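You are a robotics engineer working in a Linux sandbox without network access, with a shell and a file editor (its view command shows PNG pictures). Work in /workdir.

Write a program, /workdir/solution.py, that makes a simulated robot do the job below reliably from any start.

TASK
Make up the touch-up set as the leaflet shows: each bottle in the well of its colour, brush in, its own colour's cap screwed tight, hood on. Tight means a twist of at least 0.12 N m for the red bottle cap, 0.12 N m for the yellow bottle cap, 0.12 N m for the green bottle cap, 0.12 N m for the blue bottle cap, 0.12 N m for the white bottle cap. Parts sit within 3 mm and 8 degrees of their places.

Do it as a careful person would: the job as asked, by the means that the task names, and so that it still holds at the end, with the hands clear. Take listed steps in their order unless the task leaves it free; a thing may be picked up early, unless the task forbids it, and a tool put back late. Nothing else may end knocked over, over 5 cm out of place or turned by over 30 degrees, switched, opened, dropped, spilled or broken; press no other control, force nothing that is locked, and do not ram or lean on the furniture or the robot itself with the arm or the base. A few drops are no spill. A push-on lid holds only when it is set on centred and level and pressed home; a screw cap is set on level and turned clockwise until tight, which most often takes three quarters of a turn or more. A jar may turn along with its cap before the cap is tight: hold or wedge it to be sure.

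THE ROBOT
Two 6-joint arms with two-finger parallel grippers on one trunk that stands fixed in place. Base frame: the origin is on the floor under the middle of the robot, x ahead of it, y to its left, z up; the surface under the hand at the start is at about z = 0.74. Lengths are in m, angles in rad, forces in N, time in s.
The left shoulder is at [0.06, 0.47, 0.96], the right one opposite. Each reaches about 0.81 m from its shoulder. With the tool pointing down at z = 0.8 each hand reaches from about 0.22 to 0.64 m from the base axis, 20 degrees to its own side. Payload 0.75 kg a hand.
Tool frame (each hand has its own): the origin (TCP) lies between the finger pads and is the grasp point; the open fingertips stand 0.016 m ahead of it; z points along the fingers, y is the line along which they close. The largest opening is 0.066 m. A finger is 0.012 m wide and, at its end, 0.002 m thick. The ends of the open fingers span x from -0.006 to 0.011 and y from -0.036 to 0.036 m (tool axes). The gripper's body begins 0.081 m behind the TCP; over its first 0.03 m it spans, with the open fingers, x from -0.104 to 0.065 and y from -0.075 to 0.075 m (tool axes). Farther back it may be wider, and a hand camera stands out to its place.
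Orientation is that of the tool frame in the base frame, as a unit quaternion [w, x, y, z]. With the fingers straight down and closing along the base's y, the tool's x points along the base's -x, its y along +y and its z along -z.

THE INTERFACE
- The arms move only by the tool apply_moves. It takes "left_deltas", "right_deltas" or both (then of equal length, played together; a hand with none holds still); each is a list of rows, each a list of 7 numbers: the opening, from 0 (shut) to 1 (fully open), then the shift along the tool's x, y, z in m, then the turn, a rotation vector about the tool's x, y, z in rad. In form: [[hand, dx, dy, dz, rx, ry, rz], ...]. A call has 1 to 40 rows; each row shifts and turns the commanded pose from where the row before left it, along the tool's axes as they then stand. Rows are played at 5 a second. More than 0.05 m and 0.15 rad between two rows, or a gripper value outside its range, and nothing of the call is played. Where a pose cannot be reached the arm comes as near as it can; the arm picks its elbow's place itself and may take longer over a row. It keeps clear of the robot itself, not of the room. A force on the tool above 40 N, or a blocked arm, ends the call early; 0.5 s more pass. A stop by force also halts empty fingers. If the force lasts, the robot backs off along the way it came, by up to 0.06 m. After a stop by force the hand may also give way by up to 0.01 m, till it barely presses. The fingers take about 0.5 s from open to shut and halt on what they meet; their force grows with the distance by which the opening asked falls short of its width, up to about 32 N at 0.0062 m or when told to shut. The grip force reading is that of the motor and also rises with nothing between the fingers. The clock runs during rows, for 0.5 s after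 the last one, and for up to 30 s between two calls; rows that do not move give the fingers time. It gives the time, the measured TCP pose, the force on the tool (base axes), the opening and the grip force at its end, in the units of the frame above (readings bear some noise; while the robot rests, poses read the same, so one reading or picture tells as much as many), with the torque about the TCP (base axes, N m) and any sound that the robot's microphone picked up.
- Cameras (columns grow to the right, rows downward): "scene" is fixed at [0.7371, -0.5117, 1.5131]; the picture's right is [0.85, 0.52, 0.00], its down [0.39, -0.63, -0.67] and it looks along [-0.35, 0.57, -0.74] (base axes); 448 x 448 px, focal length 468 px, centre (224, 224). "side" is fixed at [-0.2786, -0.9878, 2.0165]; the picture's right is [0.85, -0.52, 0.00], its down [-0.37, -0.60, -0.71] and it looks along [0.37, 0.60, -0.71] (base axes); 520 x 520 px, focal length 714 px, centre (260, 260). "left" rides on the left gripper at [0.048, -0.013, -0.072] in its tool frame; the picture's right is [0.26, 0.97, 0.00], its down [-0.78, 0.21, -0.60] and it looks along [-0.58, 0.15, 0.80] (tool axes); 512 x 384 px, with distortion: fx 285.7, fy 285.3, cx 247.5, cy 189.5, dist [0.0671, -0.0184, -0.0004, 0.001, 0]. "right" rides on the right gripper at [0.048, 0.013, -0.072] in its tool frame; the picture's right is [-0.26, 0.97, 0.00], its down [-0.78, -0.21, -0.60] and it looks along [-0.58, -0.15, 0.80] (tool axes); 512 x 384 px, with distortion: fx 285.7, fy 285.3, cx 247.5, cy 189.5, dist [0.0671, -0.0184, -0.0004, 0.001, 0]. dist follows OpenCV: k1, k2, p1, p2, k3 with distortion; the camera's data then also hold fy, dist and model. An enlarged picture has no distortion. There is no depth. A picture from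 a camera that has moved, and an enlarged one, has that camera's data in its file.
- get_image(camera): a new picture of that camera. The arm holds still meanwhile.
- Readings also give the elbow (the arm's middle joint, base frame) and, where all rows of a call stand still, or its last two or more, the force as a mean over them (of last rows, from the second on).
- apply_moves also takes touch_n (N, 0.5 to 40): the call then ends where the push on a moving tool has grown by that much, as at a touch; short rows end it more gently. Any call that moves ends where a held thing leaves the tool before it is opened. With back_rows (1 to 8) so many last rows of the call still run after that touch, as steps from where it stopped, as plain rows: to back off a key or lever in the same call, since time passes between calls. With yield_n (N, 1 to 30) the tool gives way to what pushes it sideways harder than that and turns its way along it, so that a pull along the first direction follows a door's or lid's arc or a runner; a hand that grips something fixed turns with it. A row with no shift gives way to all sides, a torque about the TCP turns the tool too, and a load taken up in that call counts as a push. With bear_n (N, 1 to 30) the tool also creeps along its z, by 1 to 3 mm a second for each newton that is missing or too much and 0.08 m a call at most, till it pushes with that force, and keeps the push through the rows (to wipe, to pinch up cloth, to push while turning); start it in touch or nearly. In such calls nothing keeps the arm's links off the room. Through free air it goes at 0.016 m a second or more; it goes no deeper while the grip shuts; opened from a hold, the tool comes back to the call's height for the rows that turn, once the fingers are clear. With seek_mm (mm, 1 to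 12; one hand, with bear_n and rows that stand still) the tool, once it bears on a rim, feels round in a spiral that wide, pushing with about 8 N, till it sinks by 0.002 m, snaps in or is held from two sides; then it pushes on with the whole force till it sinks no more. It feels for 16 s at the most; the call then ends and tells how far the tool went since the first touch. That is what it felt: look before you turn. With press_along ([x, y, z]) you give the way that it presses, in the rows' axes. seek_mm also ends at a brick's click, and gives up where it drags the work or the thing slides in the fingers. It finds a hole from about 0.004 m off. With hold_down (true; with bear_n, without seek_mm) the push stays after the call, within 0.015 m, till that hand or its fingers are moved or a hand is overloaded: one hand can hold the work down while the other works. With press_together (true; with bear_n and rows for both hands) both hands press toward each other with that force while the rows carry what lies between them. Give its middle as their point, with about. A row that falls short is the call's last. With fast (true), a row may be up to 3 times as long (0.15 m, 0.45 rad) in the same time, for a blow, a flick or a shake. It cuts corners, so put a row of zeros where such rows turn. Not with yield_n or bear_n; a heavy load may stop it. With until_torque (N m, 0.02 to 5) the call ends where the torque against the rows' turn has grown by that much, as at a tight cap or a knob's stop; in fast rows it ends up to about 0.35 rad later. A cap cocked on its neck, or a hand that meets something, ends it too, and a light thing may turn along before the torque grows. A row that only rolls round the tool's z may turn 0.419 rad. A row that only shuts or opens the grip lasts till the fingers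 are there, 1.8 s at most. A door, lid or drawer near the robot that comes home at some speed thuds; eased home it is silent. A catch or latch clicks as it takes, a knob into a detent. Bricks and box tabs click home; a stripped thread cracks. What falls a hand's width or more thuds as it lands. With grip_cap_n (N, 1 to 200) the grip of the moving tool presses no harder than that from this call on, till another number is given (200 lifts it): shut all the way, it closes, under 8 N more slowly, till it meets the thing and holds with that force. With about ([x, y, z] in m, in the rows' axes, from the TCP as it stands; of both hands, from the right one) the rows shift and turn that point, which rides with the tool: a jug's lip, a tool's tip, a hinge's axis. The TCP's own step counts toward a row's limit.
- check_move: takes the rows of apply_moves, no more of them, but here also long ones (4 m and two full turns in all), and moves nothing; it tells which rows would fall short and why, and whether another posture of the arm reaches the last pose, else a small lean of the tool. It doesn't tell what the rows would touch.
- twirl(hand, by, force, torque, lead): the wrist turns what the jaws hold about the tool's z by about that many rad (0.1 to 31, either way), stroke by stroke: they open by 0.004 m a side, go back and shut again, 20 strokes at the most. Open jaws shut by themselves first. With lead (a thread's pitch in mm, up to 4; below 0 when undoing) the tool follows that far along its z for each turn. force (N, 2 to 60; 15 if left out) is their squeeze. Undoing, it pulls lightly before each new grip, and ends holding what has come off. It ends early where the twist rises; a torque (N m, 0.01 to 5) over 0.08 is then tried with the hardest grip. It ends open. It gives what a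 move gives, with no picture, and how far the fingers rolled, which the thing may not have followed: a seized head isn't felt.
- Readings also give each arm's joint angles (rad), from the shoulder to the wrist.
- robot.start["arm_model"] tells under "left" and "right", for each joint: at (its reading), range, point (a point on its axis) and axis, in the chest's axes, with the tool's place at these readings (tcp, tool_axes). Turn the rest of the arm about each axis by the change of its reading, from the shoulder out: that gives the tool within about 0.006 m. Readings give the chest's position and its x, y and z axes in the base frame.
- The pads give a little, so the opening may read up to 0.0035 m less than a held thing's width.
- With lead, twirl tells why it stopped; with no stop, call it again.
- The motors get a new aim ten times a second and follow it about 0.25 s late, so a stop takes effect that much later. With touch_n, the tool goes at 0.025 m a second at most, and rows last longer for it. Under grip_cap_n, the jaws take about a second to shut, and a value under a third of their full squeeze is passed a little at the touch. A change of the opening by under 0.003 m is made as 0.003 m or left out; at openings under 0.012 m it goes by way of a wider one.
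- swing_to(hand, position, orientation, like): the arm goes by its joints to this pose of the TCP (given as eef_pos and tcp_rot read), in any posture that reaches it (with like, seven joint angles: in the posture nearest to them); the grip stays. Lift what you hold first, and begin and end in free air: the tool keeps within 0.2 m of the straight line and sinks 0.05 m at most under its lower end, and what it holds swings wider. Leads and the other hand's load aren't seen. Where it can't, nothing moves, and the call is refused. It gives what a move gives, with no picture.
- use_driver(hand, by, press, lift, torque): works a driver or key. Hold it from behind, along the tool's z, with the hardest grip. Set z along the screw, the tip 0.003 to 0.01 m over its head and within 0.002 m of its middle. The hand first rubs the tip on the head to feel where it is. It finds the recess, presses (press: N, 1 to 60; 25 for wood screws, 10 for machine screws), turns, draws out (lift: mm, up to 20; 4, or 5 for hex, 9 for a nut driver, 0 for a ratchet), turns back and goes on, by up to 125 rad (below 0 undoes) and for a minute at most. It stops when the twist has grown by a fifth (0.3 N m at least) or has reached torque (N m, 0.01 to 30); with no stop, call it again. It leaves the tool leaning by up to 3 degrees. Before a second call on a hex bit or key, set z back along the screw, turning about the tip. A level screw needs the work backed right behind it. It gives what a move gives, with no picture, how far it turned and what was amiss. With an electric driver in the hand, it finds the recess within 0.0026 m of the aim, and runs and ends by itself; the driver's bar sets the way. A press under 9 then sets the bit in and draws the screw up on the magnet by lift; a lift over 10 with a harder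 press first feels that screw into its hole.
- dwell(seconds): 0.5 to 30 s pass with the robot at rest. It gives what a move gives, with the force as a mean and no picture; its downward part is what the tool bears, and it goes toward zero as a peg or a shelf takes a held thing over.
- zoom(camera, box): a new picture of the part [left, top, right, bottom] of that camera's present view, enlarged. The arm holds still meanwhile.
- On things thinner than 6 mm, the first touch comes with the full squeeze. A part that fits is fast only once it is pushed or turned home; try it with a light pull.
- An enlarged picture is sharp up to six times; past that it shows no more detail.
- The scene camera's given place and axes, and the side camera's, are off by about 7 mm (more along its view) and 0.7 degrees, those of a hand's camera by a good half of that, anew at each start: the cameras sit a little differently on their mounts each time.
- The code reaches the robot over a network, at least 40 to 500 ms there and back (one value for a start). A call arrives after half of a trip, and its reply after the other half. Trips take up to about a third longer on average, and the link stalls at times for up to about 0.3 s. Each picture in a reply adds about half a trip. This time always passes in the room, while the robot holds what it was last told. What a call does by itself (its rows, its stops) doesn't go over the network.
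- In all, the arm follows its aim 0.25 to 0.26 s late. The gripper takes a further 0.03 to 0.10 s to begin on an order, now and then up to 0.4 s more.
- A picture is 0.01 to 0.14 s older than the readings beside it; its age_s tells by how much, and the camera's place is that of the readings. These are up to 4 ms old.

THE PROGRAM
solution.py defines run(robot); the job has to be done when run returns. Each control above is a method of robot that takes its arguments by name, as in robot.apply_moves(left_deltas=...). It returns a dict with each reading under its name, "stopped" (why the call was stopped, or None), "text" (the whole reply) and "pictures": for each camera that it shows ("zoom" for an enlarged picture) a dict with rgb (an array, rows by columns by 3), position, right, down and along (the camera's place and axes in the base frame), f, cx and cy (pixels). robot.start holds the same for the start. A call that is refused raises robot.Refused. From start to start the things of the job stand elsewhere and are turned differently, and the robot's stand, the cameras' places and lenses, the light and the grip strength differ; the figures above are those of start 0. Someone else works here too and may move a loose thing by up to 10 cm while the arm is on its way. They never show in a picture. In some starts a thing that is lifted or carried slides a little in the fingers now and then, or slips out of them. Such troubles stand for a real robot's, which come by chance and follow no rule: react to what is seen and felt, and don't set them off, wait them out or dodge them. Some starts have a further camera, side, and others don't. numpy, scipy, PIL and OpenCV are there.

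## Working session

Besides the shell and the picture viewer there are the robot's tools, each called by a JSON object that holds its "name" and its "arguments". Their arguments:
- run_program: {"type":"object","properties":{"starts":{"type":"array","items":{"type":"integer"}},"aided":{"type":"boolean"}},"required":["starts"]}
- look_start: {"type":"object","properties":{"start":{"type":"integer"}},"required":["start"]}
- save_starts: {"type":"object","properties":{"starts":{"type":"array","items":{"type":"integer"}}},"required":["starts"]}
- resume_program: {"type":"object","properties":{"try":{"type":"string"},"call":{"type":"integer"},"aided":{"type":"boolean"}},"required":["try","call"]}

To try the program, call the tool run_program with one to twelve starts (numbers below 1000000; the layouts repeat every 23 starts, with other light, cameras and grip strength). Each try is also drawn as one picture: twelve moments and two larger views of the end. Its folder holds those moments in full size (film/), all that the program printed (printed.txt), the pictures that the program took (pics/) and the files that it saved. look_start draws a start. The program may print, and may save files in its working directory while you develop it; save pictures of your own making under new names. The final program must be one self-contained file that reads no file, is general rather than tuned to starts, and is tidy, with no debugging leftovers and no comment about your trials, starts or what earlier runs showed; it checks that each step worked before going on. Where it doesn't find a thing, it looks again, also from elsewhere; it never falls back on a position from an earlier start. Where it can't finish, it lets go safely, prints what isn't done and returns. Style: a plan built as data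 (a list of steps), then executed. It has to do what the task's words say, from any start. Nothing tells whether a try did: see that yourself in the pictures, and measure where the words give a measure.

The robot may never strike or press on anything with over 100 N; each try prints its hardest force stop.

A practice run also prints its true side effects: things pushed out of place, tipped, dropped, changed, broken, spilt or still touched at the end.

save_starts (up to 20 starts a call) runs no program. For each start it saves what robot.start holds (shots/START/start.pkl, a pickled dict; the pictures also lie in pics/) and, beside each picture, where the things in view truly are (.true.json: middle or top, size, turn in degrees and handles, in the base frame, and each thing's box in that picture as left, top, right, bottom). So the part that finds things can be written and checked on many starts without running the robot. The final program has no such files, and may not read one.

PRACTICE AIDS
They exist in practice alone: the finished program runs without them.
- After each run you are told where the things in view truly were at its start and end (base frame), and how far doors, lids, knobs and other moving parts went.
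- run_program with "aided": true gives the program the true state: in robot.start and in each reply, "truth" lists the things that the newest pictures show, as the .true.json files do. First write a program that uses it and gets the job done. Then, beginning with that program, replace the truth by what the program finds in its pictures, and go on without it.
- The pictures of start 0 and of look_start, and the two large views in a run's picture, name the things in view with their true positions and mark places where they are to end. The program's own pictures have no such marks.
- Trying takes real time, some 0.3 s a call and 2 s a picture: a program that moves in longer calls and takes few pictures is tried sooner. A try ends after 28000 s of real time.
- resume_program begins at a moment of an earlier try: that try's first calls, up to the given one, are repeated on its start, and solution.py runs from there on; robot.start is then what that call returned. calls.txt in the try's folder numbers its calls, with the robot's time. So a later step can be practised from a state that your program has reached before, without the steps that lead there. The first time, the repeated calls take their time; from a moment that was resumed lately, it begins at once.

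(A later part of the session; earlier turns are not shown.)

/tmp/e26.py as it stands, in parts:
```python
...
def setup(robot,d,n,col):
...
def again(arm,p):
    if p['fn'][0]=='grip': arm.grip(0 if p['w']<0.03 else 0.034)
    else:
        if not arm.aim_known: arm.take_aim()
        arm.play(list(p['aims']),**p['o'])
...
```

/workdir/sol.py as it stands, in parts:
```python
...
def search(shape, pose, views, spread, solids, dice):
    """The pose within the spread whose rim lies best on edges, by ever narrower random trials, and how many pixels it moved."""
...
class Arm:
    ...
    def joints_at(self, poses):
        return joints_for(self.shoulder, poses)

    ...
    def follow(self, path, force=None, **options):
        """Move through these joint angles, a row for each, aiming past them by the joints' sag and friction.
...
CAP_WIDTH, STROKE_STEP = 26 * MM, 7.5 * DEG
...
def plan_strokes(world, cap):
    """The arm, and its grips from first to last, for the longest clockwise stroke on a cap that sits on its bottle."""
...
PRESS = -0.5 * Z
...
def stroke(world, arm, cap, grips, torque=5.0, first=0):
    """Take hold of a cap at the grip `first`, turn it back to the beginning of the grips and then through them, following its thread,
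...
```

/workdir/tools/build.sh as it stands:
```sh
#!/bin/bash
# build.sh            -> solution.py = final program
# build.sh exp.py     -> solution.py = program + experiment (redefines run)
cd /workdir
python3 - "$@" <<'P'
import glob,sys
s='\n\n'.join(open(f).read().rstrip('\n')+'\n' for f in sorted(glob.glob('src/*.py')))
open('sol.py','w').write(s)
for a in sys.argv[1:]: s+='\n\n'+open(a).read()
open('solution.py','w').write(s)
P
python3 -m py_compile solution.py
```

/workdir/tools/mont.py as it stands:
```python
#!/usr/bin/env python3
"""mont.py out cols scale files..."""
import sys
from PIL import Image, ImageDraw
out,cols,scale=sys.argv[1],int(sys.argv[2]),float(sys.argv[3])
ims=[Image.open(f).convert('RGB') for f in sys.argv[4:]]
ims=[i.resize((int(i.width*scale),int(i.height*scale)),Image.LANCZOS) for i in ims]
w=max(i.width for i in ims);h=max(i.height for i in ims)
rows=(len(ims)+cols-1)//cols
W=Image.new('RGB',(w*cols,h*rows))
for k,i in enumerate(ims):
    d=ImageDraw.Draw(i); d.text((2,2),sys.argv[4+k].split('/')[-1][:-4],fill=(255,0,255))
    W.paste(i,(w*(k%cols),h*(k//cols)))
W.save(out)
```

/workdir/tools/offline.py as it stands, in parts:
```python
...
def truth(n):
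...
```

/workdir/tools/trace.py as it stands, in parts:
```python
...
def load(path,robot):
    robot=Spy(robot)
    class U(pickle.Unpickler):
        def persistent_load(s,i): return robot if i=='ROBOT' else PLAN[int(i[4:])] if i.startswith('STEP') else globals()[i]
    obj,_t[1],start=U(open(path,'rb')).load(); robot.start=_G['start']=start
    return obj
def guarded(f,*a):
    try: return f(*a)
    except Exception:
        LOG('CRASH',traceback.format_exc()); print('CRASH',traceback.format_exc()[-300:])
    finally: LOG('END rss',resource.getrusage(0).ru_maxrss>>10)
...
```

```bash
cd /workdir && grep -n "step\|TROUBLE\|STOPPED" runs/038_start287/log.txt | tail -12; awk '/hood on/{f=1} f' runs/038_start287/log.txt | cut -c1-200 | grep -v "^\[[0-9]* [0-9]*s cpu[0-9]*\]     " | head -120
```

```text
484:[627 1474s cpu209] step white cap screwed tight
508:[679 1614s cpu212] step red cap screwed tight
531:[728 1743s cpu215] step hood on
537:[736 1763s cpu216] STOPPED apply_moves stopped in row 6 (left hand): the held thing left the tool; the commanded pose is now the measured one
538:[736 1763s cpu216] TROUBLE hood on: the left arm stopped on its way: stopped in row 6 (left hand): the held thing left the tool; the commanded pose is now the measured one
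581:[797 1889s cpu242] step hood on
631:[849 1993s cpu251] TROUBLE hood on: the hood would not go on
676:[915 2129s cpu277] step hood on
726:[967 2232s cpu286] TROUBLE hood on: the hood would not go on
771:[1033 2367s cpu311] step hood on
821:[1085 2470s cpu320] TROUBLE hood on: the hood would not go on
866:[1151 2610s cpu352] step hood on
[728 1743s cpu215] step hood on
[728 1743s cpu216] plan hood 13.1 left w50 tilt38>37 to [0.481 0.029 0.813] checks 4
[730 1752s cpu216] pic 164 tray 0.95 45 0.94
[731 1752s cpu216] pic 165 locate hood 1.00 121 1.00 [ 1.3 -1.  -0.2 -0.  -0.1 -0.2] | true-est [ 4.1  1.8 -0.1] yaw -90 tilt 0
[733 1757s cpu216] at grip [ 0.9  1.   1.4  0.  -0.1  0. ]
[734 1759s cpu216] take hood width 49.7 of 50.0 open 66
[736 1763s cpu216] STOPPED apply_moves stopped in row 6 (left hand): the held thing left the tool; the commanded pose is now the measured one
[736 1763s cpu216] TROUBLE hood on: the left arm stopped on its way: stopped in row 6 (left hand): the held thing left the tool; the commanded pose is now the measured one
[746 1785s cpu217] pic 166 locate hood 0.29 284 0.25 [-4.4  1.6 -1.1 -0.1 -0.  -0.2] | true-est [ 74.9 -18.5  -5.9] yaw -90 tilt 12
[746 1785s cpu219] pic 167 locate hood 0.51 251 0.37 [-28.4  15.2  10.7   0.2  -0.    0. ] | true-est [ 99.  -32.1 -17.7] yaw -90 tilt 12
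[749 1796s cpu220] pic 168 tray 0.86 60 0.66
[751 1799s cpu220] pic 169 tray 0.86 107 0.76
[753 1803s cpu221] pic 170 tray 0.91 51 0.63
[755 1806s cpu221] pic 171 tray 0.81 66 0.80
[757 1810s cpu222] pic 172 tray 0.78 67 0.73
[759 1814s cpu222] pic 173 tray 0.79 74 0.75
[761 1817s cpu223] pic 174 tray 0.96 28 0.92
[763 1824s cpu223] pic 175 tray 0.00 0 0.00
[765 1829s cpu224] pic 176 tray 0.73 88 0.69
[767 1834s cpu224] pic 177 tray 0.91 48 0.89
[770 1841s cpu225] pic 178 tray 0.77 80 0.77
[772 1845s cpu226] pic 179 tray 0.82 66 0.79
[774 1850s cpu227] pic 180 tray 0.73 73 0.65
[776 1857s cpu228] pic 181 tray 0.74 85 0.66
[778 1861s cpu228] pic 182 tray 0.78 47 0.73
[780 1864s cpu229] pic 183 tray 0.76 77 0.70
[782 1869s cpu230] pic 184 tray 0.80 10 0.73
[784 1877s cpu231] pic 185 tray 0.00 0 0.00
[786 1881s cpu231] pic 186 tray 0.00 0 0.00
[788 1885s cpu231] pic 187 tray 0.81 53 0.71
[790 1889s cpu232] pic 188 fixed 0.77 61
[794 1889s cpu232] pic 189 fixed 0.89 134
[797 1889s cpu242] find dark hood 0.71 of 0.71 0.35 0.35
[797 1889s cpu242] survey tray [481.5  28.1 782. ] -0.72 missing []
[797 1889s cpu242] step hood on
[797 1889s cpu243] plan hood 13.7 left w50 tilt45>45 to [0.482 0.028 0.813] checks 4
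[799 1912s cpu244] pic 190 tray 0.77 83 0.74
[800 1912s cpu245] pic 191 locate hood 0.55 125 0.40 [ 0.3 -0.7  0.2 -0.   0.  -0. ] | true-est [-4.5  1.7  4. ] yaw -90 tilt 12
[802 1917s cpu245] at grip [ 0.3 -1.  -0.6  0.1 -0.1 -0. ]
[803 1919s cpu245] take hood width 49.7 of 50.0 open 66
[806 1923s cpu245] pic 192 load hood 0.45 145 2 [-0.  0. -0.  0.  0. -0.] | true-est [-7.7  0.4  2.4] yaw -90 tilt 13
[807 1923s cpu246] pic 193 tray 0.48 50 0.43
[808 1928s cpu246] steer z 40 miss [ 6.6 -2.7 33.8] F [-1.4  0.4 22.1]
[809 1928s cpu246] pic 194 load hood 0.44 146 2 [ 0. -0.  0. -0. -0.  0.] | true-est [-8.3  1.6  2. ] yaw -92 tilt 9
[810 1931s cpu246] steer z 38 miss [ 5.3 -2.6  9.2] F [-5.2  8.1  5.3]
[811 1933s cpu246] steer z 29 miss [ 5.8 -3.6 18. ] F [-6.4  7.4  9.9]
[812 1935s cpu247] steer z 7 miss [ 5.4 -3.1 12.2] F [  6.1 -10.3  17.4]
[813 1937s cpu247] steer z 7 miss [ 2.3 -1.1 13.1] F [ 6.2 -5.9  2.3]
[814 1939s cpu247] steer z 0 miss [ 1.6 -2.  16.8] F [ 3.5 -7.9  5.3]
[815 1941s cpu247] steer z -2 miss [ 3.7 -6.1 17.5] F [-7.8  8.9 16. ]
[816 1943s cpu247] steer z 45 miss [-3.  -1.3 -6.2] F [ 2.  -3.4 -5.3]
[817 1943s cpu247] pic 195 load hood 0.84 160 1 [-0. -0.  0. -0. -0.  0.] | true-est [-1.3  0.7  1.4] yaw -89 tilt 4
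[818 1943s cpu248] pic 196 tray 0.73 46 0.68
[819 1947s cpu248] steer z 40 miss [-3.1  1.8 -4.5] F [ 6.1 -9.5 -2.6]
[820 1947s cpu248] pic 197 load hood 0.83 160 1 [ 0.  0.  0. -0. -0.  0.] | true-est [-1.4  1.1  1.5] yaw -89 tilt 4
[821 1949s cpu248] steer z 38 miss [ -3.1   1.  -10.8] F [-7.   8.2 -2.1]
[822 1951s cpu248] steer z 29 miss [-2.4  0.1 -7.1] F [-7.4 10.5 -1.5]
[823 1952s cpu248] steer z 22 miss [-0.1  0.2 -2. ] F [ 4.3 -5.9  7.6]
[824 1953s cpu248] steer z 22 miss [ 2.4  2.2 -1.5] F [  9.9 -11.2  -2.4]
[825 1956s cpu248] steer z 15 miss [2.  1.8 3.1] F [ 6.5 -9.4 -0.4]
[826 1957s cpu248] steer z -2 miss [ 2.1 -1.6 18.1] F [-7.1  6.7 17.6]
[827 1959s cpu248] steer z 45 miss [ 1.2  0.8 -3. ] F [ 2.3 -2.4 -5.8]
[828 1959s cpu248] pic 198 load hood 0.79 126 2 [-18.6  -0.5   9.5  -0.   -0.    0. ] | true-est [ 4.5  0.2 21.8] yaw -90 tilt 5
[829 1959s cpu249] pic 199 tray 0.47 48 0.37
[830 1964s cpu249] steer z 40 miss [-1.7  0.1 -3.3] F [ 0.8 -1.7 -6.2]
[831 1964s cpu250] pic 200 load hood 0.78 156 2 [15.7  0.  -8.   0.   0.  -0. ] | true-est [-1.6 -0.3  4.9] yaw -90 tilt 6
[832 1966s cpu250] steer z 38 miss [-1.1  0.3 -4.1] F [-6.1  8.4 -1.7]
[833 1968s cpu250] steer z 29 miss [-1.6 -0.1 -3.6] F [-7.1  9.3 -2.9]
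[834 1969s cpu250] steer z 20 miss [ 0.7  1.1 -3. ] F [ 3.2 -5.6  7.4]
[835 1971s cpu250] steer z 20 miss [ 0.9  0.8 -2.4] F [ 10.1 -11.1  -3.8]
[836 1973s cpu250] steer z 13 miss [0.1 1.3 1.8] F [ 7.4 -9.2 -1.9]
[837 1975s cpu250] steer z -2 miss [ 3.1 -1.2 15.4] F [-6.7  7.1 10.7]
[838 1977s cpu250] steer z 45 miss [-2.5 -1.6 -3.2] F [ 0.6  0.3 -6.1]
[839 1977s cpu250] pic 201 load hood 0.87 150 1 [ 0.  0.  0. -0. -0.  0.] | true-est [-1.6 -0.   4.8] yaw -91 tilt 5
[840 1977s cpu251] pic 202 tray 0.76 46 0.70
[841 1980s cpu251] steer z 40 miss [-4.  -1.7  0.2] F [  5.5 -10.2  -3.2]
[842 1980s cpu251] pic 203 load hood 0.82 155 1 [ 0. -0. -0.  0.  0.  0.] | true-est [-1.2 -0.   4.3] yaw -90 tilt 5
[843 1983s cpu251] steer z 38 miss [-1.1  1.3 -2.6] F [-6.8  7.7 -2.3]
[844 1984s cpu251] steer z 29 miss [-0.4  1.1 -0.4] F [-6.5  9.  -2.1]
[845 1986s cpu251] steer z 18 miss [-3.1 -0.4 -0.9] F [ 1.3 -1.8  5. ]
[846 1987s cpu251] steer z 18 miss [ 0.1 -0.8 -0.2] F [ 10.3 -12.1  -2.6]
[847 1989s cpu251] steer z 11 miss [0.5 0.4 5. ] F [ 7.6 -9.9 -3.3]
[848 1991s cpu251] steer z -2 miss [ 4.  -4.1 15.7] F [-6.9  8.3 10.8]
[849 1993s cpu251] steer z 45 miss [ 0.3 -1.6 -2.7] F [-0.1 -2.  -5.9]
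[849 1993s cpu251] TROUBLE hood on: the hood would not go on
[853 1999s cpu251] pic 204 load hood 0.86 152 1 [ 0.  0.  0. -0.  0. -0.] | true-est [-0.5  0.7  4.5] yaw -90 tilt 5
[855 2002s cpu251] down [ 1.  -0.5 -0.6 -0.1 -0.1 -0.3]
[864 2024s cpu253] pic 205 locate hood 0.27 232 0.26 [ -2.5   5.3 -11.   -0.2  -0.   -0. ] | true-est [ 82.3 -23.5   4. ] yaw -90 tilt 10
[864 2024s cpu255] pic 206 locate hood 0.41 293 0.31 [-28.7   0.3   4.7  -0.    0.    0.4] | true-est [108.5 -18.5 -11.7] yaw -90 tilt 10
[867 2036s cpu255] pic 207 tray 0.88 65 0.87
[869 2038s cpu255] pic 208 tray 0.86 109 0.83
[871 2042s cpu256] pic 209 tray 0.84 55 0.59
[873 2046s cpu257] pic 210 tray 0.76 66 0.72
[875 2049s cpu258] pic 211 tray 0.81 71 0.80
[877 2053s cpu259] pic 212 tray 0.79 76 0.74
[879 2057s cpu259] pic 213 tray 0.95 28 0.91
[881 2064s cpu259] pic 214 tray 0.00 0 0.00
[883 2069s cpu260] pic 215 tray 0.68 75 0.63
[885 2074s cpu261] pic 216 tray 0.89 50 0.88
[888 2082s cpu261] pic 217 tray 0.74 81 0.70
[890 2085s cpu262] pic 218 tray 0.81 60 0.78
[892 2090s cpu263] pic 219 tray 0.74 72 0.70
[894 2098s cpu264] pic 220 tray 0.71 85 0.63
[896 2101s cpu264] pic 221 tray 0.80 46 0.72
[898 2105s cpu265] pic 222 tray 0.77 81 0.72
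[900 2110s cpu266] pic 223 tray 0.76 12 0.68
[902 2117s cpu266] pic 224 tray 0.00 0 0.00
[904 2122s cpu266] pic 225 tray 0.00 0 0.00
[906 2125s cpu267] pic 226 tray 0.81 52 0.78
[908 2129s cpu267] pic 227 fixed 0.98 61
[912 2129s cpu267] pic 228 fixed 0.89 128
[915 2129s cpu277] find dark hood 0.78 of 0.78
[915 2129s cpu277] survey tray [480.8  28.7 782. ] -0.38 missing []
[915 2129s cpu277] step hood on
[915 2129s cpu278] plan hood 14.2 left w50 tilt45>45 to [0.481 0.029 0.813] checks 4
[917 2151s cpu278] pic 229 tray 0.90 61 0.88
[918 2151s cpu279] pic 230 locate hood 0.62 124 0.48 [-0.  -1.   0.3 -0.   0.   0.2] | true-est [-2.9  1.3  3.7] yaw -90 tilt 10
[920 2156s cpu279] at grip [-0.9 -1.8 -0.6  0.   0.2 -0.1]
[921 2158s cpu279] take hood width 49.7 of 50.0 open 66
[924 2162s cpu279] pic 231 load hood 0.43 147 2 [-0. -0. -0. -0.  0.  0.] | true-est [-6.1  1.2  2.5] yaw -90 tilt 11
```

```bash
cd /workdir && cat > /tmp/cap3.py <<'EOF'
import sys,pickle,re
import numpy as np
rows=[]
for d in sys.argv[1:]:
    T=[]
    with open(d+'/truth.pkl','rb') as f:
        while True:
            try: T.append(pickle.load(f))
            except EOFError: break
    L=open(d+'/log.txt').read().split('\n'); out=[]
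    for i,l in enumerate(L):
        if '] strokes ' in l:
            n=int(l[1:].split()[0]); col=re.search(r'locate (\w+) cap',L[i-1])[1]
            def get(tr,nm): 
                return next((t for t in tr if t['name']==nm),None)
            b=[t for t in T if t[0]<=n][-1][2]
            c0,b0=get(b,col+' bottle cap'),get(b,col+' touch-up bottle')
            try: a=next(t[2] for t in T[::-1] if get(t[2],col+' bottle cap') and get(t[2],col+' touch-up bottle'))
            except StopIteration: continue
            c1,b1=get(a,col+' bottle cap'),get(a,col+' touch-up bottle')
            tot=720+((c0['yaw']-(b0 or b1)['yaw'])-(c1['yaw']-b1['yaw']))%360
            S=[]
            for m in L[i+1:]:
                if '] stroke ' not in m: break
                w=m.split('] stroke ')[1].split()
                S.append(w[0]+('*' if 'stopped' in m else ''))
            rows.append((tot,d[-12:],col,l.split('strokes')[1],' '.join(S)))
for r in sorted(rows): print(*r)
EOF
python3 /tmp/cap3.py runs/028_* runs/033_* runs/038_* runs/027_* > /tmp/cap3.txt; head -45 /tmp/cap3.txt; wc -l /tmp/cap3.txt
```

```text
720.0 027_start215 red  left 28 tilt 0 202 203 203 182* 16*
773.0 028_start247 white  right 21 tilt 15 150 150 150 150 150 28* 4*
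773.0 038_start293 red  left 28 tilt 0 203 203 203 170* -1* 9*
774.0 028_start238 yellow  left 24 tilt 8 173 173 172 172 95* 7*
775.0 028_start235 green  left 20 tilt 15 142 142 142 143 142 73* 4*
775.0 028_start249 white  right 18 tilt 15 127 127 127 127 127 127 19* 3*
775.0 033_start231 green  left 22 tilt 15 158 158 158 158 155* 5*
776.0 027_start220 blue  right 16 tilt 23 112 113 113 113 113 113 111 3* 36* 7*
776.0 027_start224 green  left 17 tilt 23 120 120 120 120 120 120 62* 19*
776.0 028_start230 white  right 21 tilt 15 150 149 150 150 150 32* 3*
776.0 033_start242 red  left 28 tilt 0 202 203 203 176* 13*
776.0 038_start292 blue  right 16 tilt 30 112 113 113 113 113 113 112 1* 3* 4*
777.0 027_start222 white  left 12 tilt 30 82 83 83 83 83 83 83 83 82 41* 8*
777.0 038_start285 red  left 28 tilt 0 202 202 203 175* 7* 13*
783.0 027_start228 yellow  left 22 tilt 15 157 157 157 157 156 6* 18*
783.0 028_start246 red  left 28 tilt 0 202 203 203 178* 8*
783.0 033_start242 yellow  left 20 tilt 15 142 142 142 142 142 82* 6*
783.0 033_start243 white  right 22 tilt 15 157 158 157 158 156* 7*
783.0 033_start248 white  right 21 tilt 15 150 150 150 150 150 43* 26*
784.0 027_start208 yellow  left 28 tilt 0 202 202 202 181* 8*
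784.0 027_start214 yellow  left 25 tilt 8 180 180 180 180 70* 5*
784.0 028_start233 green  left 28 tilt 0 202 202 203 177* 9*
784.0 028_start233 red  left 28 tilt 0 203 202 202 188* 9*
784.0 028_start238 blue  right 16 tilt 30 113 112 113 113 113 113 112* 2*
784.0 028_start241 yellow  left 24 tilt 8 173 173 173 172 99* 4*
784.0 028_start244 white  right 22 tilt 15 158 157 157 157 157 14* 16*
784.0 028_start250 blue  right 16 tilt 30 112 112 112 113 113 112 112 2* 12*
784.0 033_start240 yellow  left 22 tilt 8 157 157 157 157 157 4* 4*
784.0 033_start252 yellow  left 14 tilt 30 97 98 97 98 98 98 98 98 18* 6*
784.0 033_start258 yellow  left 28 tilt 0 203 203 203 188* 8*
784.0 038_start276 yellow  left 21 tilt 15 150 150 150 150 149 34* 4* 14*
784.0 038_start285 white  right 20 tilt 15 142 142 142 142 142 78* -9* 5*
784.0 038_start285 yellow  left 28 tilt 0 203 203 203 171* -1* 12*
784.0 038_start291 white  left 12 tilt 30 82 83 83 83 83 82 83 83 83 45* 3* 5*
784.0 038_start296 red  left 28 tilt 0 202 202 202 184* -4* 4*
785.0 027_start208 green  left 20 tilt 15 143 142 142 142 142 77* 6*
785.0 027_start208 white  right 15 tilt 23 104 105 105 105 105 105 105 57* 8*
785.0 027_start209 red  left 22 tilt 15 158 157 157 157 157 1* 4*
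785.0 027_start209 yellow  left 16 tilt 23 113 113 112 113 112 113 112 1* 5*
785.0 027_start214 white  right 21 tilt 15 150 150 150 150 150 44* 21*
785.0 027_start220 red  left 28 tilt 0 203 202 202 177* 8*
785.0 027_start229 red  left 18 tilt 23 128 127 127 127 128 128 20* 4*
785.0 028_start239 red  left 28 tilt 0 202 202 202 173* 7*
785.0 028_start239 yellow  left 23 tilt 8 165 165 165 165 130* 5*
785.0 033_start231 blue  left 15 tilt 23 105 105 105 105 105 105 105 52* 4*
239 /tmp/cap3.txt
```

```bash
cd /workdir && cat > /tmp/e28.py <<'EOF'
def expA(robot):
    world,arm,cap,P,tell=setup(robot,'/workdir/runs/038_start292',494,'blue')
    arm.opening=0.034
    for p in P:
        if p['n']>498: break
        again(arm,p)
    arm.aim_known=False
    a2,grips=plan_strokes(world,cap)
    def regrip(now, then):
        arm.follow(arm.joints_at(cap.pose @ grips[np.linspace(now, then, abs(now - then) + 1).round().astype(int)]))
    now=0
    global PRESS
    for first,more,tq,press in SEQ:
        regrip(now,first); PRESS=-press*Z
        angle,tw=stroke(world,arm,cap,grips[:first+more],tq,first)
        tell('first %d more %d tq %.2f press %.1f'%(first,more,tq,press))
        now=int(np.clip(first+angle/STROKE_STEP,1,len(grips)))-1
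def run(robot): _G['start']=None; guarded(expA,robot)
SEQ=[(0,5,.2,6),(0,5,.3,6),(0,4,5,6),(0,4,5,.5),(2,5,.2,6),(3,5,.2,6),(6,5,.14,6),(6,5,.2,6),(6,5,.2,6)]
EOF
tools/build.sh tools/trace.py /tmp/e26.py /tmp/e28.py; echo ok
```

```text
ok
```

{"name": "resume_program", "arguments": {"try": "038_start292", "call": 494, "aided": true}}

```text
start 292: the program ran to its end; ended at 1086 s after 60 calls; force stops 0; side effects: none; picture: runs/041_start292/film.png
truly, at the start (base frame, m): red touch-up bottle middle [0.501, 0.376, 0.78], turned 119.0 degrees; brush insert middle [0.436, -0.182, 0.76], turned 18.0 degrees; yellow touch-up bottle middle [0.376, 0.323, 0.78], turned -70.0 degrees; brush insert middle [0.309, 0.323, 0.76], turned -58.0 degrees; green touch-up bottle middle [0.476, 0.272, 0.78], turned 77.0 degrees; brush insert middle [0.363, -0.083, 0.76], turned 32.0 degrees; blue touch-up bottle middle [0.348, 0.115, 0.78], turned -90.0 degrees; brush insert middle [0.43, -0.295, 0.76], turned 167.0 degrees; white touch-up bottle middle [0.303, 0.175, 0.78], turned 141.0 degrees; brush insert middle [0.568, -0.126, 0.76], turned -102.0 degrees; clear hood middle [0.57, 0.03, 0.801], turned -90.0 degrees; red bottle cap middle [0.467, -0.239, 0.765], turned 40.0 degrees; yellow bottle cap middle [0.553, -0.282, 0.765], turned 79.0 degrees; green bottle cap middle [0.33, 0.02, 0.765], turned 1.0 degrees; blue bottle cap middle [0.339, -0.283, 0.765], turned 112.0 degrees; white bottle cap middle [0.322, -0.171, 0.765], turned -162.0 degrees
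truly, at the end (base frame, m): red touch-up bottle middle [0.484, 0.129, 0.792], turned -91.0 degrees; brush insert middle [0.482, 0.078, 0.806], turned 51.0 degrees; yellow touch-up bottle middle [0.484, 0.079, 0.792], turned -90.0 degrees; green touch-up bottle middle [0.485, 0.029, 0.792], turned -90.0 degrees; blue touch-up bottle middle [0.484, -0.021, 0.792], turned -89.0 degrees; brush insert middle [0.485, -0.071, 0.806], turned 142.0 degrees; white touch-up bottle middle [0.485, -0.07, 0.792], turned -90.0 degrees; brush insert middle [0.482, 0.13, 0.806], turned -167.0 degrees; clear hood middle [0.57, 0.03, 0.801], turned -90.0 degrees; red bottle cap middle [0.467, -0.239, 0.765], turned 40.0 degrees; yellow bottle cap middle [0.553, -0.282, 0.765], turned 79.0 degrees; green bottle cap middle [0.485, 0.029, 0.824], turned -74.0 degrees; blue bottle cap middle [0.484, -0.021, 0.824], turned -7.0 degrees; white bottle cap middle [0.322, -0.171, 0.765], turned -162.0 degrees; touch-up case middle [0.484, 0.029, 0.767], turned -90.0 degrees; touch-up work board middle [0.445, 0.03, 0.768], turned -90.0 degrees
```

```bash
cd /workdir && cat runs/041_start292/log.txt | cut -c1-200
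```

```text
[502 1018s cpu2] stroke 4 of 30.0 from 0 stopped in row 3 (right hand): the torqu w 24.8 T [-0.03 -0.09 -0.07] F [-10.   -8.4  -0.9] h 0.0
[504 1020s cpu2] first 0 more 5 tq 0.20 press 6.0 hand -168.5 T 0.00 w 34.7 c-b 95 (b -88) [0.485, -0.02, 0.824] 0 [0.485, -0.02, 0.792] 0
[508 1025s cpu2] stroke 29 of 30.0 from 0 None w 24.4 T [-0.05  0.33  0.37] F [5.2 3.7 3.4] h 0.0
[510 1026s cpu2] first 0 more 5 tq 0.30 press 6.0 hand 166.8 T 0.02 w 34.3 c-b 95 (b -93) [0.485, -0.02, 0.824] 0 [0.485, -0.02, 0.792] 0
[513 1030s cpu2] stroke 22 of 22.5 from 0 None w 24.8 T [-0.02  0.24  0.25] F [7.3 6.2 3.4] h 0.0
[515 1032s cpu2] first 0 more 4 tq 5.00 press 6.0 hand 173.7 T -0.01 w 34.7 c-b 95 (b -93) [0.485, -0.02, 0.824] 0 [0.485, -0.02, 0.792] 0
[518 1036s cpu2] stroke 22 of 22.5 from 0 None w 24.8 T [-0.07  0.26  0.29] F [ 9.1  6.3 -1. ] h 0.0
[520 1038s cpu2] first 0 more 4 tq 5.00 press 0.5 hand 173.7 T 0.02 w 34.7 c-b 95 (b -93) [0.486, -0.02, 0.824] 0 [0.486, -0.02, 0.792] 0
[524 1044s cpu2] stroke 18 of 45.0 from 2 stopped in row 7 (right hand): the torqu w 24.4 T [ 0.11 -0.2  -0.05] F [-5.6 -5.2 -0.6] h 0.0
[526 1046s cpu2] first 2 more 5 tq 0.20 press 6.0 hand 161.8 T 0.02 w 34.3 c-b 86 (b -90) [0.485, -0.02, 0.824] 0 [0.485, -0.02, 0.792] 0
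[531 1053s cpu2] stroke 10 of 52.5 from 3 stopped in row 6 (right hand): the torqu w 24.4 T [ 0.09 -0.16 -0.05] F [-6.6 -4.6 -0.3] h 0.0
[533 1055s cpu2] first 3 more 5 tq 0.20 press 6.0 hand 163.7 T -0.01 w 34.3 c-b 87 (b -91) [0.486, -0.021, 0.824] 0 [0.486, -0.021, 0.792] 0
[538 1064s cpu2] stroke 1 of 75.0 from 6 stopped in row 9 (right hand): the torqu w 24.8 T [ 0.15 -0.28 -0.05] F [-5.2 -4.3 -1. ] h 0.0
[540 1066s cpu2] first 6 more 5 tq 0.14 press 6.0 hand 149.2 T -0.00 w 34.7 c-b 85 (b -89) [0.484, -0.021, 0.824] 0 [0.484, -0.021, 0.792] 0
[545 1074s cpu2] stroke -10 of 75.0 from 6 stopped in row 7 (right hand): the torqu w 24.4 T [ 0.   -0.16 -0.02] F [-7.1 -5.9  0.8] h 0.0
[547 1076s cpu2] first 6 more 5 tq 0.20 press 6.0 hand 159.8 T -0.00 w 34.3 c-b 85 (b -90) [0.484, -0.021, 0.824] 0 [0.484, -0.021, 0.792] 0
[552 1084s cpu3] stroke -6 of 75.0 from 6 stopped in row 8 (right hand): the torqu w 24.4 T [ 0.08 -0.17 -0.04] F [-7.2 -6.5 -0.3] h 0.1
[554 1086s cpu3] first 6 more 5 tq 0.20 press 6.0 hand 156.3 T -0.01 w 34.3 c-b 82 (b -89) [0.484, -0.021, 0.824] 0 [0.484, -0.021, 0.792] 0
[554 1086s cpu3] END rss 95
```

```bash
cd /workdir && cat /tmp/e22.py; cat runs/034_start231/log.txt | cut -c1-150 | head -120
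```

```text
CK,COL='/workdir/runs/033_start231/ck/0326.pkl','green'
def exp(robot):
    world,done=load(CK,robot)
    cap=the(world,'cap',COL)
    arm,grips=plan_strokes(world,cap); world.use(arm); arm.opening=CAP_WIDTH+2*SPARE
    mid=len(grips)//2
    world.travel(arm,cap.pose@grips[mid]@BACK_OFF)
    locate(world,cap,[look_at(world,arm,cap)],3)
    arm.slide(cap.pose@grips[mid]); arm.grip(0)
    base=cap.pose@grips[mid]; h0=heading(arm.pose[:3,1])
    def tell(a):
        world.look(arm,carry(cap.pose,SKINS['cap']*2))
        tr={t['name']:t for t in _truth['last']}
        c,b=tr.get(COL+' bottle cap'),tr.get(COL+' touch-up bottle')
        LOG('want',a,'hand %.1f'%(wrap(h0-heading(arm.pose[:3,1]))/DEG),'Ttool %.3f'%(arm.torque@arm.pose[:3,2]),'T',arm.torque,'cap',c and c['yaw'],'bottle',b and b['yaw'],'w %.1f'%(arm.width/MM))
    tell(0)
    for a in [*range(3,25,3),*range(21,-40,-4),*range(-36,25,3)]:
        st=arm.follow(arm.joints_at([spin(Z*-a*DEG,cap.at)@base]*3),force=PRESS)
        tell(a)
    arm.grip(CAP_WIDTH+2*SPARE); tell(99)
def run(robot): _G['start']=None; guarded(exp,robot)
[328 860s cpu2] pic 1 locate green cap 0.80 96 0.65 [-0.6 -0.9 -0.2 -0.1 -0.  -0.2] | true-est [-3.6  1.8 -0. ] yaw -129 tilt 0
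[331 864s cpu2] want 0 hand 0.1 Ttool -0.036 T [0.09 0.18 0.02] cap -128.0 bottle -91.0 w 24.3
[333 867s cpu2] want 3 hand 3.4 Ttool -0.125 T [-0.08 -0.17  0.15] cap -131.0 bottle -93.0 w 24.3
[335 869s cpu2] want 6 hand 6.6 Ttool -0.128 T [ 0.04 -0.1   0.16] cap -131.0 bottle -93.0 w 24.0
[337 872s cpu2] want 9 hand 9.3 Ttool -0.201 T [0.1  0.06 0.21] cap -131.0 bottle -93.0 w 24.0
[339 874s cpu2] want 12 hand 11.6 Ttool -0.324 T [0.15 0.12 0.33] cap -131.0 bottle -93.0 w 24.0
[341 876s cpu2] want 15 hand 14.2 Ttool -0.403 T [-0.01 -0.14  0.45] cap -131.0 bottle -93.0 w 24.0
[343 879s cpu2] want 18 hand 17.5 Ttool -0.304 T [-0.01 -0.19  0.36] cap -131.0 bottle -93.0 w 24.3
[345 881s cpu2] want 21 hand 21.2 Ttool -0.246 T [ 0.09 -0.02  0.27] cap -131.0 bottle -93.0 w 24.3
[347 883s cpu2] want 24 hand 24.0 Ttool -0.233 T [ 0.01 -0.07  0.26] cap -131.0 bottle -93.0 w 24.3
[349 886s cpu2] want 21 hand 21.7 Ttool -0.022 T [ 0.04  0.15 -0.01] cap -128.0 bottle -91.0 w 24.3
[351 888s cpu2] want 17 hand 18.2 Ttool 0.114 T [-0.02  0.08 -0.14] cap -125.0 bottle -87.0 w 24.3
[353 890s cpu3] want 13 hand 14.5 Ttool 0.148 T [ 0.07  0.16 -0.18] cap -125.0 bottle -87.0 w 24.3
[355 893s cpu3] want 9 hand 10.4 Ttool 0.097 T [ 0.08  0.19 -0.13] cap -125.0 bottle -87.0 w 24.0
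[357 895s cpu3] want 5 hand 5.9 Ttool 0.033 T [ 0.15  0.2  -0.05] cap -122.0 bottle -87.0 w 24.0
[359 897s cpu3] want 1 hand 1.7 Ttool -0.010 T [0.03 0.08 0.  ] cap -118.0 bottle -87.0 w 24.0
[361 900s cpu3] want -3 hand -2.3 Ttool 0.030 T [-0.17 -0.08 -0.05] cap -114.0 bottle -87.0 w 24.0
[363 902s cpu3] want -7 hand -6.0 Ttool 0.002 T [-0.12 -0.04 -0.02] cap -110.0 bottle -87.0 w 24.0
[365 904s cpu3] want -11 hand -10.4 Ttool 0.010 T [ 0.07  0.1  -0.01] cap -106.0 bottle -89.0 w 24.0
[367 906s cpu3] want -15 hand -14.3 Ttool 0.010 T [0.07 0.04 0.  ] cap -102.0 bottle -89.0 w 24.0
[369 909s cpu3] want -19 hand -18.4 Ttool -0.021 T [-0.06 -0.02  0.01] cap -98.0 bottle -88.0 w 24.0
[371 911s cpu3] want -23 hand -22.2 Ttool 0.002 T [0.18 0.21 0.02] cap -94.0 bottle -88.0 w 24.0
[373 913s cpu3] want -27 hand -26.4 Ttool -0.004 T [-0.17 -0.11 -0.03] cap -90.0 bottle -88.0 w 24.0
[375 916s cpu3] want -31 hand -30.2 Ttool 0.013 T [-0.13 -0.1  -0.04] cap -86.0 bottle -88.0 w 24.0
[377 918s cpu3] want -35 hand -34.4 Ttool 0.012 T [-0.16 -0.1  -0.05] cap -82.0 bottle -87.0 w 24.0
[379 920s cpu3] want -39 hand -38.2 Ttool 0.006 T [-0.13 -0.04 -0.04] cap -78.0 bottle -87.0 w 24.0
[381 922s cpu3] want -36 hand -35.3 Ttool -0.052 T [-0.11 -0.11  0.03] cap -81.0 bottle -90.0 w 24.0
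[383 925s cpu3] want -33 hand -32.3 Ttool -0.041 T [0.15 0.02 0.08] cap -84.0 bottle -92.0 w 24.0
[385 927s cpu3] want -30 hand -29.1 Ttool -0.022 T [0.17 0.08 0.06] cap -87.0 bottle -92.0 w 24.0
[387 930s cpu3] want -27 hand -26.1 Ttool -0.004 T [0.16 0.05 0.04] cap -91.0 bottle -92.0 w 24.0
[389 932s cpu3] want -24 hand -23.2 Ttool -0.016 T [ 0.08 -0.04  0.04] cap -93.0 bottle -92.0 w 24.0
[391 934s cpu3] want -21 hand -20.4 Ttool -0.005 T [0.14 0.08 0.03] cap -96.0 bottle -92.0 w 24.0
[393 936s cpu3] want -18 hand -17.2 Ttool 0.004 T [0.15 0.01 0.03] cap -99.0 bottle -92.0 w 24.0
[395 939s cpu3] want -15 hand -14.2 Ttool -0.019 T [0.17 0.06 0.05] cap -102.0 bottle -93.0 w 24.0
[397 941s cpu3] want -12 hand -11.1 Ttool -0.011 T [-0.04 -0.12  0.02] cap -105.0 bottle -92.0 w 24.0
[399 944s cpu3] want -9 hand -8.3 Ttool -0.009 T [0.17 0.1  0.03] cap -108.0 bottle -92.0 w 24.0
[401 946s cpu3] want -6 hand -5.1 Ttool -0.043 T [0.1  0.03 0.06] cap -112.0 bottle -92.0 w 24.0
[403 948s cpu3] want -3 hand -2.4 Ttool 0.000 T [0.12 0.02 0.02] cap -114.0 bottle -92.0 w 24.0
[405 950s cpu4] want 0 hand 1.0 Ttool -0.009 T [0.12 0.06 0.02] cap -118.0 bottle -92.0 w 24.0
[407 953s cpu4] want 3 hand 4.1 Ttool -0.009 T [0.06 0.   0.02] cap -121.0 bottle -92.0 w 24.0
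[409 955s cpu4] want 6 hand 7.0 Ttool -0.005 T [-0.05 -0.16  0.03] cap -124.0 bottle -93.0 w 24.0
[411 958s cpu4] want 9 hand 10.0 Ttool 0.017 T [ 0.13  0.1  -0.02] cap -127.0 bottle -93.0 w 24.0
[413 960s cpu4] want 12 hand 12.7 Ttool -0.040 T [-0.02 -0.14  0.07] cap -129.0 bottle -93.0 w 24.0
[415 962s cpu4] want 15 hand 15.9 Ttool -0.033 T [0.2  0.04 0.05] cap -133.0 bottle -93.0 w 24.0
[417 965s cpu4] want 18 hand 18.7 Ttool -0.093 T [0.19 0.16 0.08] cap -135.0 bottle -93.0 w 24.0
[419 967s cpu4] want 21 hand 21.4 Ttool -0.177 T [0.13 0.07 0.18] cap -138.0 bottle -93.0 w 24.0
[421 969s cpu4] want 24 hand 24.2 Ttool -0.226 T [ 0.05 -0.08  0.26] cap -141.0 bottle -93.0 w 24.0
[423 971s cpu4] want 99 hand 25.2 Ttool -0.007 T [-0.02  0.02  0.  ] cap -140.0 bottle -92.0 w 33.9
[423 971s cpu4] END rss 98
```

```bash
cd /workdir && python3 tools/mont.py /tmp/m.png 3 0.8 runs/038_start287/tr/0165.jpg runs/038_start287/tr/0166.jpg runs/038_start287/tr/0167.jpg runs/038_start287/tr/0191.jpg runs/038_start287/tr/0192.jpg runs/038_start287/tr/0197.jpg; awk '/hood on/{f=1} f' runs/038_start287/log.txt | cut -c1-200 | grep -v "^\[[0-9]* [0-9]*s cpu[0-9]*\]     " | grep -v " tray \| fixed " | tail -n +95 | grep -v steer | head -60
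```

```text
[957 2215s cpu284] pic 240 load hood 0.89 151 2 [ 0.  0. -0.  0. -0. -0.] | true-est [-1.7  0.2  5.1] yaw -90 tilt 4
[960 2219s cpu286] pic 242 load hood 0.88 151 2 [ 0.  0. -0.  0. -0. -0.] | true-est [-1.4  0.5  5.4] yaw -90 tilt 5
[967 2232s cpu286] TROUBLE hood on: the hood would not go on
[971 2238s cpu286] pic 243 load hood 0.87 151 2 [ 0. -0. -0. -0. -0.  0.] | true-est [-0.9  1.   5.4] yaw -89 tilt 5
[973 2242s cpu286] down [ 0.2  0.   2.8 -0.   0.  -0.1]
[982 2263s cpu287] pic 244 locate hood 0.24 226 0.24 [ -1.7   4.8 -12.2  -0.1  -0.   -0.2] | true-est [ 81.  -23.5   0.2] yaw -89 tilt 0
[982 2263s cpu289] pic 245 locate hood 0.40 229 0.35 [-15.1  -2.9 -21.3  -0.1   0.   -1.1] | true-est [ 94.3 -15.9   9.3] yaw -89 tilt 0
[1033 2367s cpu311] find dark hood 1.00 of 1.00
[1033 2367s cpu311] step hood on
[1033 2367s cpu311] plan hood 13.9 left w50 tilt45>45 to [0.481 0.029 0.813] checks 4
[1036 2389s cpu313] pic 269 locate hood 1.00 123 1.00 [ 0.2 -0.1 -0.1 -0.  -0.1 -0.1] | true-est [ 3.8  1.3 -0. ] yaw -89 tilt 0
[1038 2394s cpu313] at grip [ 0.8 -0.8 -0.4  0.   0.2  0. ]
[1039 2396s cpu313] take hood width 49.7 of 50.0 open 66
[1042 2400s cpu313] pic 270 load hood 0.89 150 1 [-3.6  0.3  1.8 -0.  -0.  -0. ] | true-est [2.7 1.  2.7] yaw -90 tilt 1
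[1045 2405s cpu314] pic 272 load hood 0.88 151 1 [ 0. -0. -0.  0.  0.  0.] | true-est [3.  1.4 3. ] yaw -90 tilt 1
[1053 2418s cpu314] pic 273 load hood 0.83 158 2 [ 0.  0.  0. -0.  0. -0.] | true-est [-1.6  0.8  3.3] yaw -90 tilt 6
[1056 2422s cpu316] pic 275 load hood 0.83 151 2 [ 0. -0. -0.  0. -0. -0.] | true-est [-1.6  0.8  3.7] yaw -90 tilt 6
[1064 2435s cpu316] pic 276 load hood 0.84 149 2 [ 0.  0.  0. -0.  0. -0.] | true-est [-1.2  0.8  3.5] yaw -90 tilt 6
[1067 2439s cpu318] pic 278 load hood 0.80 156 2 [0. 0. 0. 0. 0. 0.] | true-est [-1.2  0.7  3.1] yaw -90 tilt 6
[1075 2453s cpu318] pic 279 load hood 0.48 152 2 [ 0.  0.  0. -0.  0.  0.] | true-est [-2.   0.5  3.8] yaw -90 tilt 6
[1078 2457s cpu320] pic 281 load hood 0.81 155 2 [ 0. -0.  0.  0. -0. -0.] | true-est [-1.3  1.4  3.9] yaw -90 tilt 6
[1085 2470s cpu320] TROUBLE hood on: the hood would not go on
[1089 2476s cpu320] pic 282 load hood 0.49 153 2 [ 0. -0. -0. -0.  0.  0.] | true-est [-1.8  1.   4.4] yaw -89 tilt 5
[1091 2480s cpu320] down [ 1.5  1.2 -1.1  0.  -0.2  0.3]
[1100 2501s cpu322] pic 283 locate hood 0.27 278 0.23 [-4.5  0.1 -3.8 -0.4 -0.  -0.5] | true-est [ 83.7 -19.8  -3.2] yaw -89 tilt 10
[1100 2501s cpu323] pic 284 locate hood 0.39 196 0.32 [-13.4  -1.6 -27.9  -0.3   0.    0.3] | true-est [ 92.6 -18.1  20.9] yaw -89 tilt 10
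[1151 2610s cpu352] find dark hood 0.76 of 0.76 0.55 0.33 0.22
[1151 2610s cpu352] step hood on
[1151 2610s cpu352] plan hood 14.3 left w50 tilt45>45 to [0.481 0.028 0.813] checks 4
[1154 2634s cpu353] pic 308 locate hood 0.54 126 0.37 [ 0.2 -0.6  0.2 -0.  -0.   0.2] | true-est [-3.3  0.8  3.8] yaw -89 tilt 10
[1156 2638s cpu354] pic 309 locate hood 0.56 126 0.38 [ 0.4 -0.7  0.3 -0.  -0.   0.2] | true-est [-3.4  0.9  3.8] yaw -89 tilt 10
[1158 2642s cpu354] at grip [-0.9 -1.3  0.4  0.2  0.3  0.2]
[1159 2644s cpu354] take hood width 49.7 of 50.0 open 66
[1162 2649s cpu355] pic 310 load hood 0.42 145 2 [-0. -0. -0. -0. -0.  0.] | true-est [-6.1  0.2  2.7] yaw -90 tilt 11
[1165 2654s cpu356] pic 312 load hood 0.42 145 2 [ 0.  0. -0.  0. -0. -0.] | true-est [-5.   0.4  2.3] yaw -90 tilt 8
[1173 2667s cpu356] pic 313 load hood 0.76 121 2 [-21.3   0.4  10.8   0.    0.    0. ] | true-est [ 4.7  0.4 25.5] yaw -90 tilt 5
[1176 2671s cpu357] pic 315 load hood 0.42 140 2 [ 0.  0.  0. -0.  0.  0.] | true-est [ 4.5  1.2 24.8] yaw -90 tilt 6
[1191 2703s cpu358] pic 316 locate hood 1.00 302 1.00 [ 0.6  0.2  0.1 -0.1 -0.1  0.1] | true-est [ 3.8  1.5 -0.1] yaw -90 tilt 0
[1192 2708s cpu358] END rss 331
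```

View /tmp/m.png

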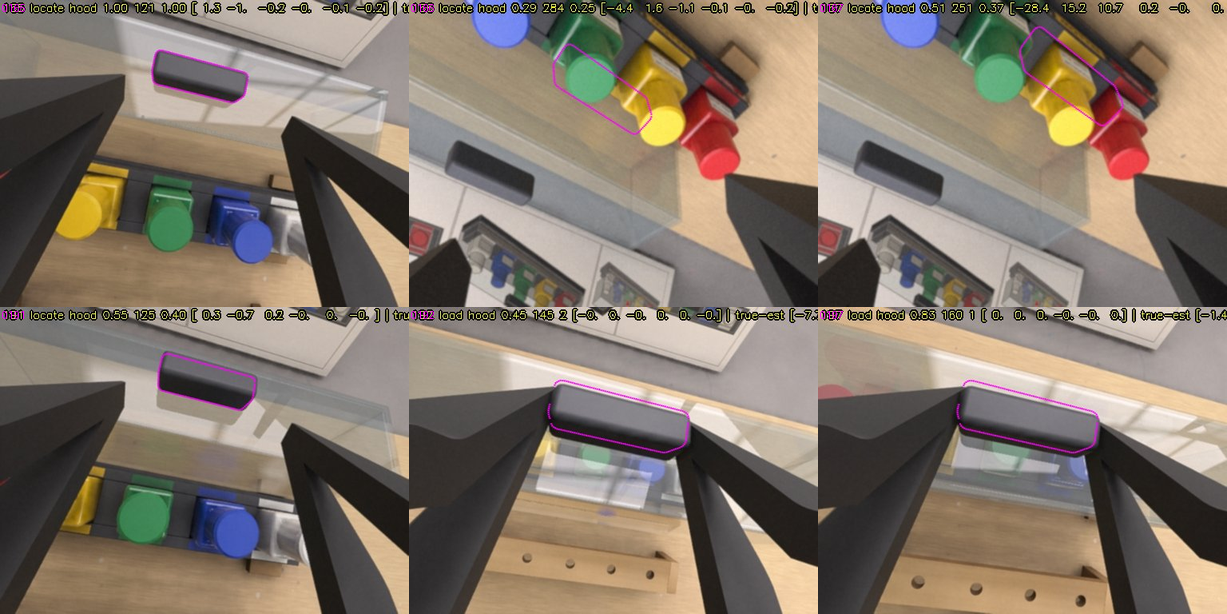

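```bash
cd /workdir && cat > /tmp/hd.py <<'EOF'
import sys,re
for d in sys.argv[1:]:
    L=open(d+'/log.txt').read().split('\n'); on=False; out=''
    for l in L:
        if 'step hood on' in l: on=True; out+=' ||'
        if not on: continue
        if '] plan hood' in l: out+=' P:'+' '.join(l.split('plan hood')[1].split()[1:4])
        if m:=re.search(r'load hood .*\] \| true-est \[(.*)\] yaw (\S+) tilt (\S+)',l): last=m[3]; sl=l.split('[')[2].split()[0]; te=m[1]
        if 'steer z 40' in l: out+=' <t%s'%last
        if m:=re.search(r'steer z -2 miss \[(.*)\] F',l): out+=' %s>'%m[1].split()[2]
        if 'TROUBLE' in l: out+=' !'+l.split('hood on:')[-1][:32]
    print(d[-12:],out)
EOF
python3 /tmp/hd.py runs/028_* runs/033_* runs/038_*; grep -n -i "hood" src/20_shapes.py src/62_finding.py src/65_survey.py
```

```text
028_start230  || P:left w50 tilt45>45 <t0 0.4>
028_start233  || P:left w50 tilt15>15 <t0
028_start235  || P:left w50 tilt30>30 <t0
028_start238  || P:left w50 tilt38>37 <t1
028_start239  || P:left w50 tilt37>37 <t1 <t3
028_start241  || P:left w50 tilt38>37 <t1
028_start244  || P:left w50 tilt37>37 <t1 3.7>
028_start245  || P:right w50 tilt0>0 P:left w50 tilt23>22 <t1
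028_start246  || P:left w50 tilt37>38 <t1
028_start247  || P:left w50 tilt45>45 P:left w50 tilt30>30 <t1
028_start249  || P:left w50 tilt30>30 <t0 1.2>
028_start250  || P:left w50 tilt45>45 <t1 <t6 <t6
033_start231  || P:left w50 tilt30>30 <t1
033_start232  || P:left w50 tilt60>60 <t1 2.6>
033_start234  || P:left w50 tilt30>30 <t1
033_start236  || P:left w51 tilt60>60 <t0 3.>
033_start237  || P:left w50 tilt38>37 <t1 2.>
033_start240  || P:left w50 tilt45>45 <t1 2.5>
033_start242  || P:left w50 tilt45>45 <t1
033_start243  || P:left w50 tilt38>38 <t1 1.6>
033_start248  || P:left w50 tilt38>38 <t1
033_start251  || P:left w50 tilt45>45 <t1 2.>
033_start252  || P:left w50 tilt60>60 <t1
033_start258  || P:left w50 tilt30>30 <t1
038_start276  || P:left w50 tilt45>45 ! the left arm stopped on its way || P:left w50 tilt38>37 <t1 31.9> <t6 31.2> <t6 29.6> <t6 29.8> ! the hood would not go on || P:left w50 tilt38>37 <t1 32.3> <t6 31.7> <t6 31.> <t5 35.8> ! the hood would not go on || P:left w50 tilt45>45 <t10 18.9> <t3 18.7> <t3 18.8> <t4 18.4> ! the hood would not go on || P:left w50 tilt45>45 <t10 18.3> <t3 17.1> <t5 18.5> <t4 18.7> ! the hood would not go on
038_start278  || P:left w50 tilt60>60 <t0 2.1>
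038_start279  || P:left w50 tilt15>15 <t0
038_start284  || P:left w50 tilt45>45 <t1 ! the hood is not in its place ||
038_start285  || P:left w50 tilt38>37 <t1 0.4> ! the hood is not in its place || P:left w50 tilt22>22 <t1 9.6>
038_start287  || P:left w50 tilt38>37 ! the left arm stopped on its way || P:left w50 tilt45>45 <t13 17.5> <t4 18.1> <t5 15.4> <t5 15.7> ! the hood would not go on || P:left w50 tilt45>45 <t11 18.2> <t5 14.2> <t5 14.8> <t4 14.9> ! the hood would not go on || P:left w50 tilt45>45 <t1 13.6> <t6 17.> <t6 16.9> <t6 16.7> ! the hood would not go on || P:left w50 tilt45>45 <t11 17.2> <t5 -2.4>
038_start290  || P:left w50 tilt38>38 <t1
038_start291  || P:right w50 tilt7>8 P:left w50 tilt8>7 ! out of reach || P:left w50 tilt52>52 P:left w51 tilt22>22 P:left w50 tilt38>37 ! the hood is not where it was || P:left w50 tilt60>60 P:left w50 tilt15>15 P:left w50 tilt15>15 P:left w50 tilt37>37 ! missed the hood || P:left w50 tilt8>7 <t1
038_start292  || P:left w50 tilt38>38 <t1
038_start293  || P:left w50 tilt38>37 <t1
038_start295  || P:left w50 tilt30>30 <t1
038_start296  || P:left w50 tilt45>45 <t1
src/20_shapes.py:69:def hood_shape(_):
src/20_shapes.py:105:SHAPES = {'bottle': bottle_shape, 'brush': brush_shape, 'cap': cap_shape, 'hood': hood_shape}
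src/62_finding.py:13:          'hood': [(corners((-4.5, 4.5), (-22, -11, 0, 11, 22), (35, 46)), None)]}
src/62_finding.py:18:          'hood': np.vstack([corners((-14, 14), (-18, 0, 18), (44,)), corners((0,), (-33, 33), (40, 46)), corners((0,), (-15, 15), (57,))])}
src/62_finding.py:19:CORES = {'bottle': -5, 'cap': 0, 'brush': 21, 'hood': 40.5}       # the height of each kind's thickest part on its axis, mm
src/62_finding.py:20:CORE_SIZES = {'bottle': 15, 'cap': 12, 'brush': 6.5, 'hood': 7}    # and its radius
src/62_finding.py:22:STANCES = {'bottle': ((0, 28.5), (90, 15)), 'cap': ((0, 13.5), (90, 13)), 'brush': ((90, 8), (180, 27)), 'hood': ((0, 49.5), (90, 28))}
src/62_finding.py:83:            if thing.kind == 'hood':
src/62_finding.py:219:             + [('hood', 'dark'), ('bottle', 'white'), ('cap', 'white')] + [('brush', 'white')] * len(COLOURS))
```

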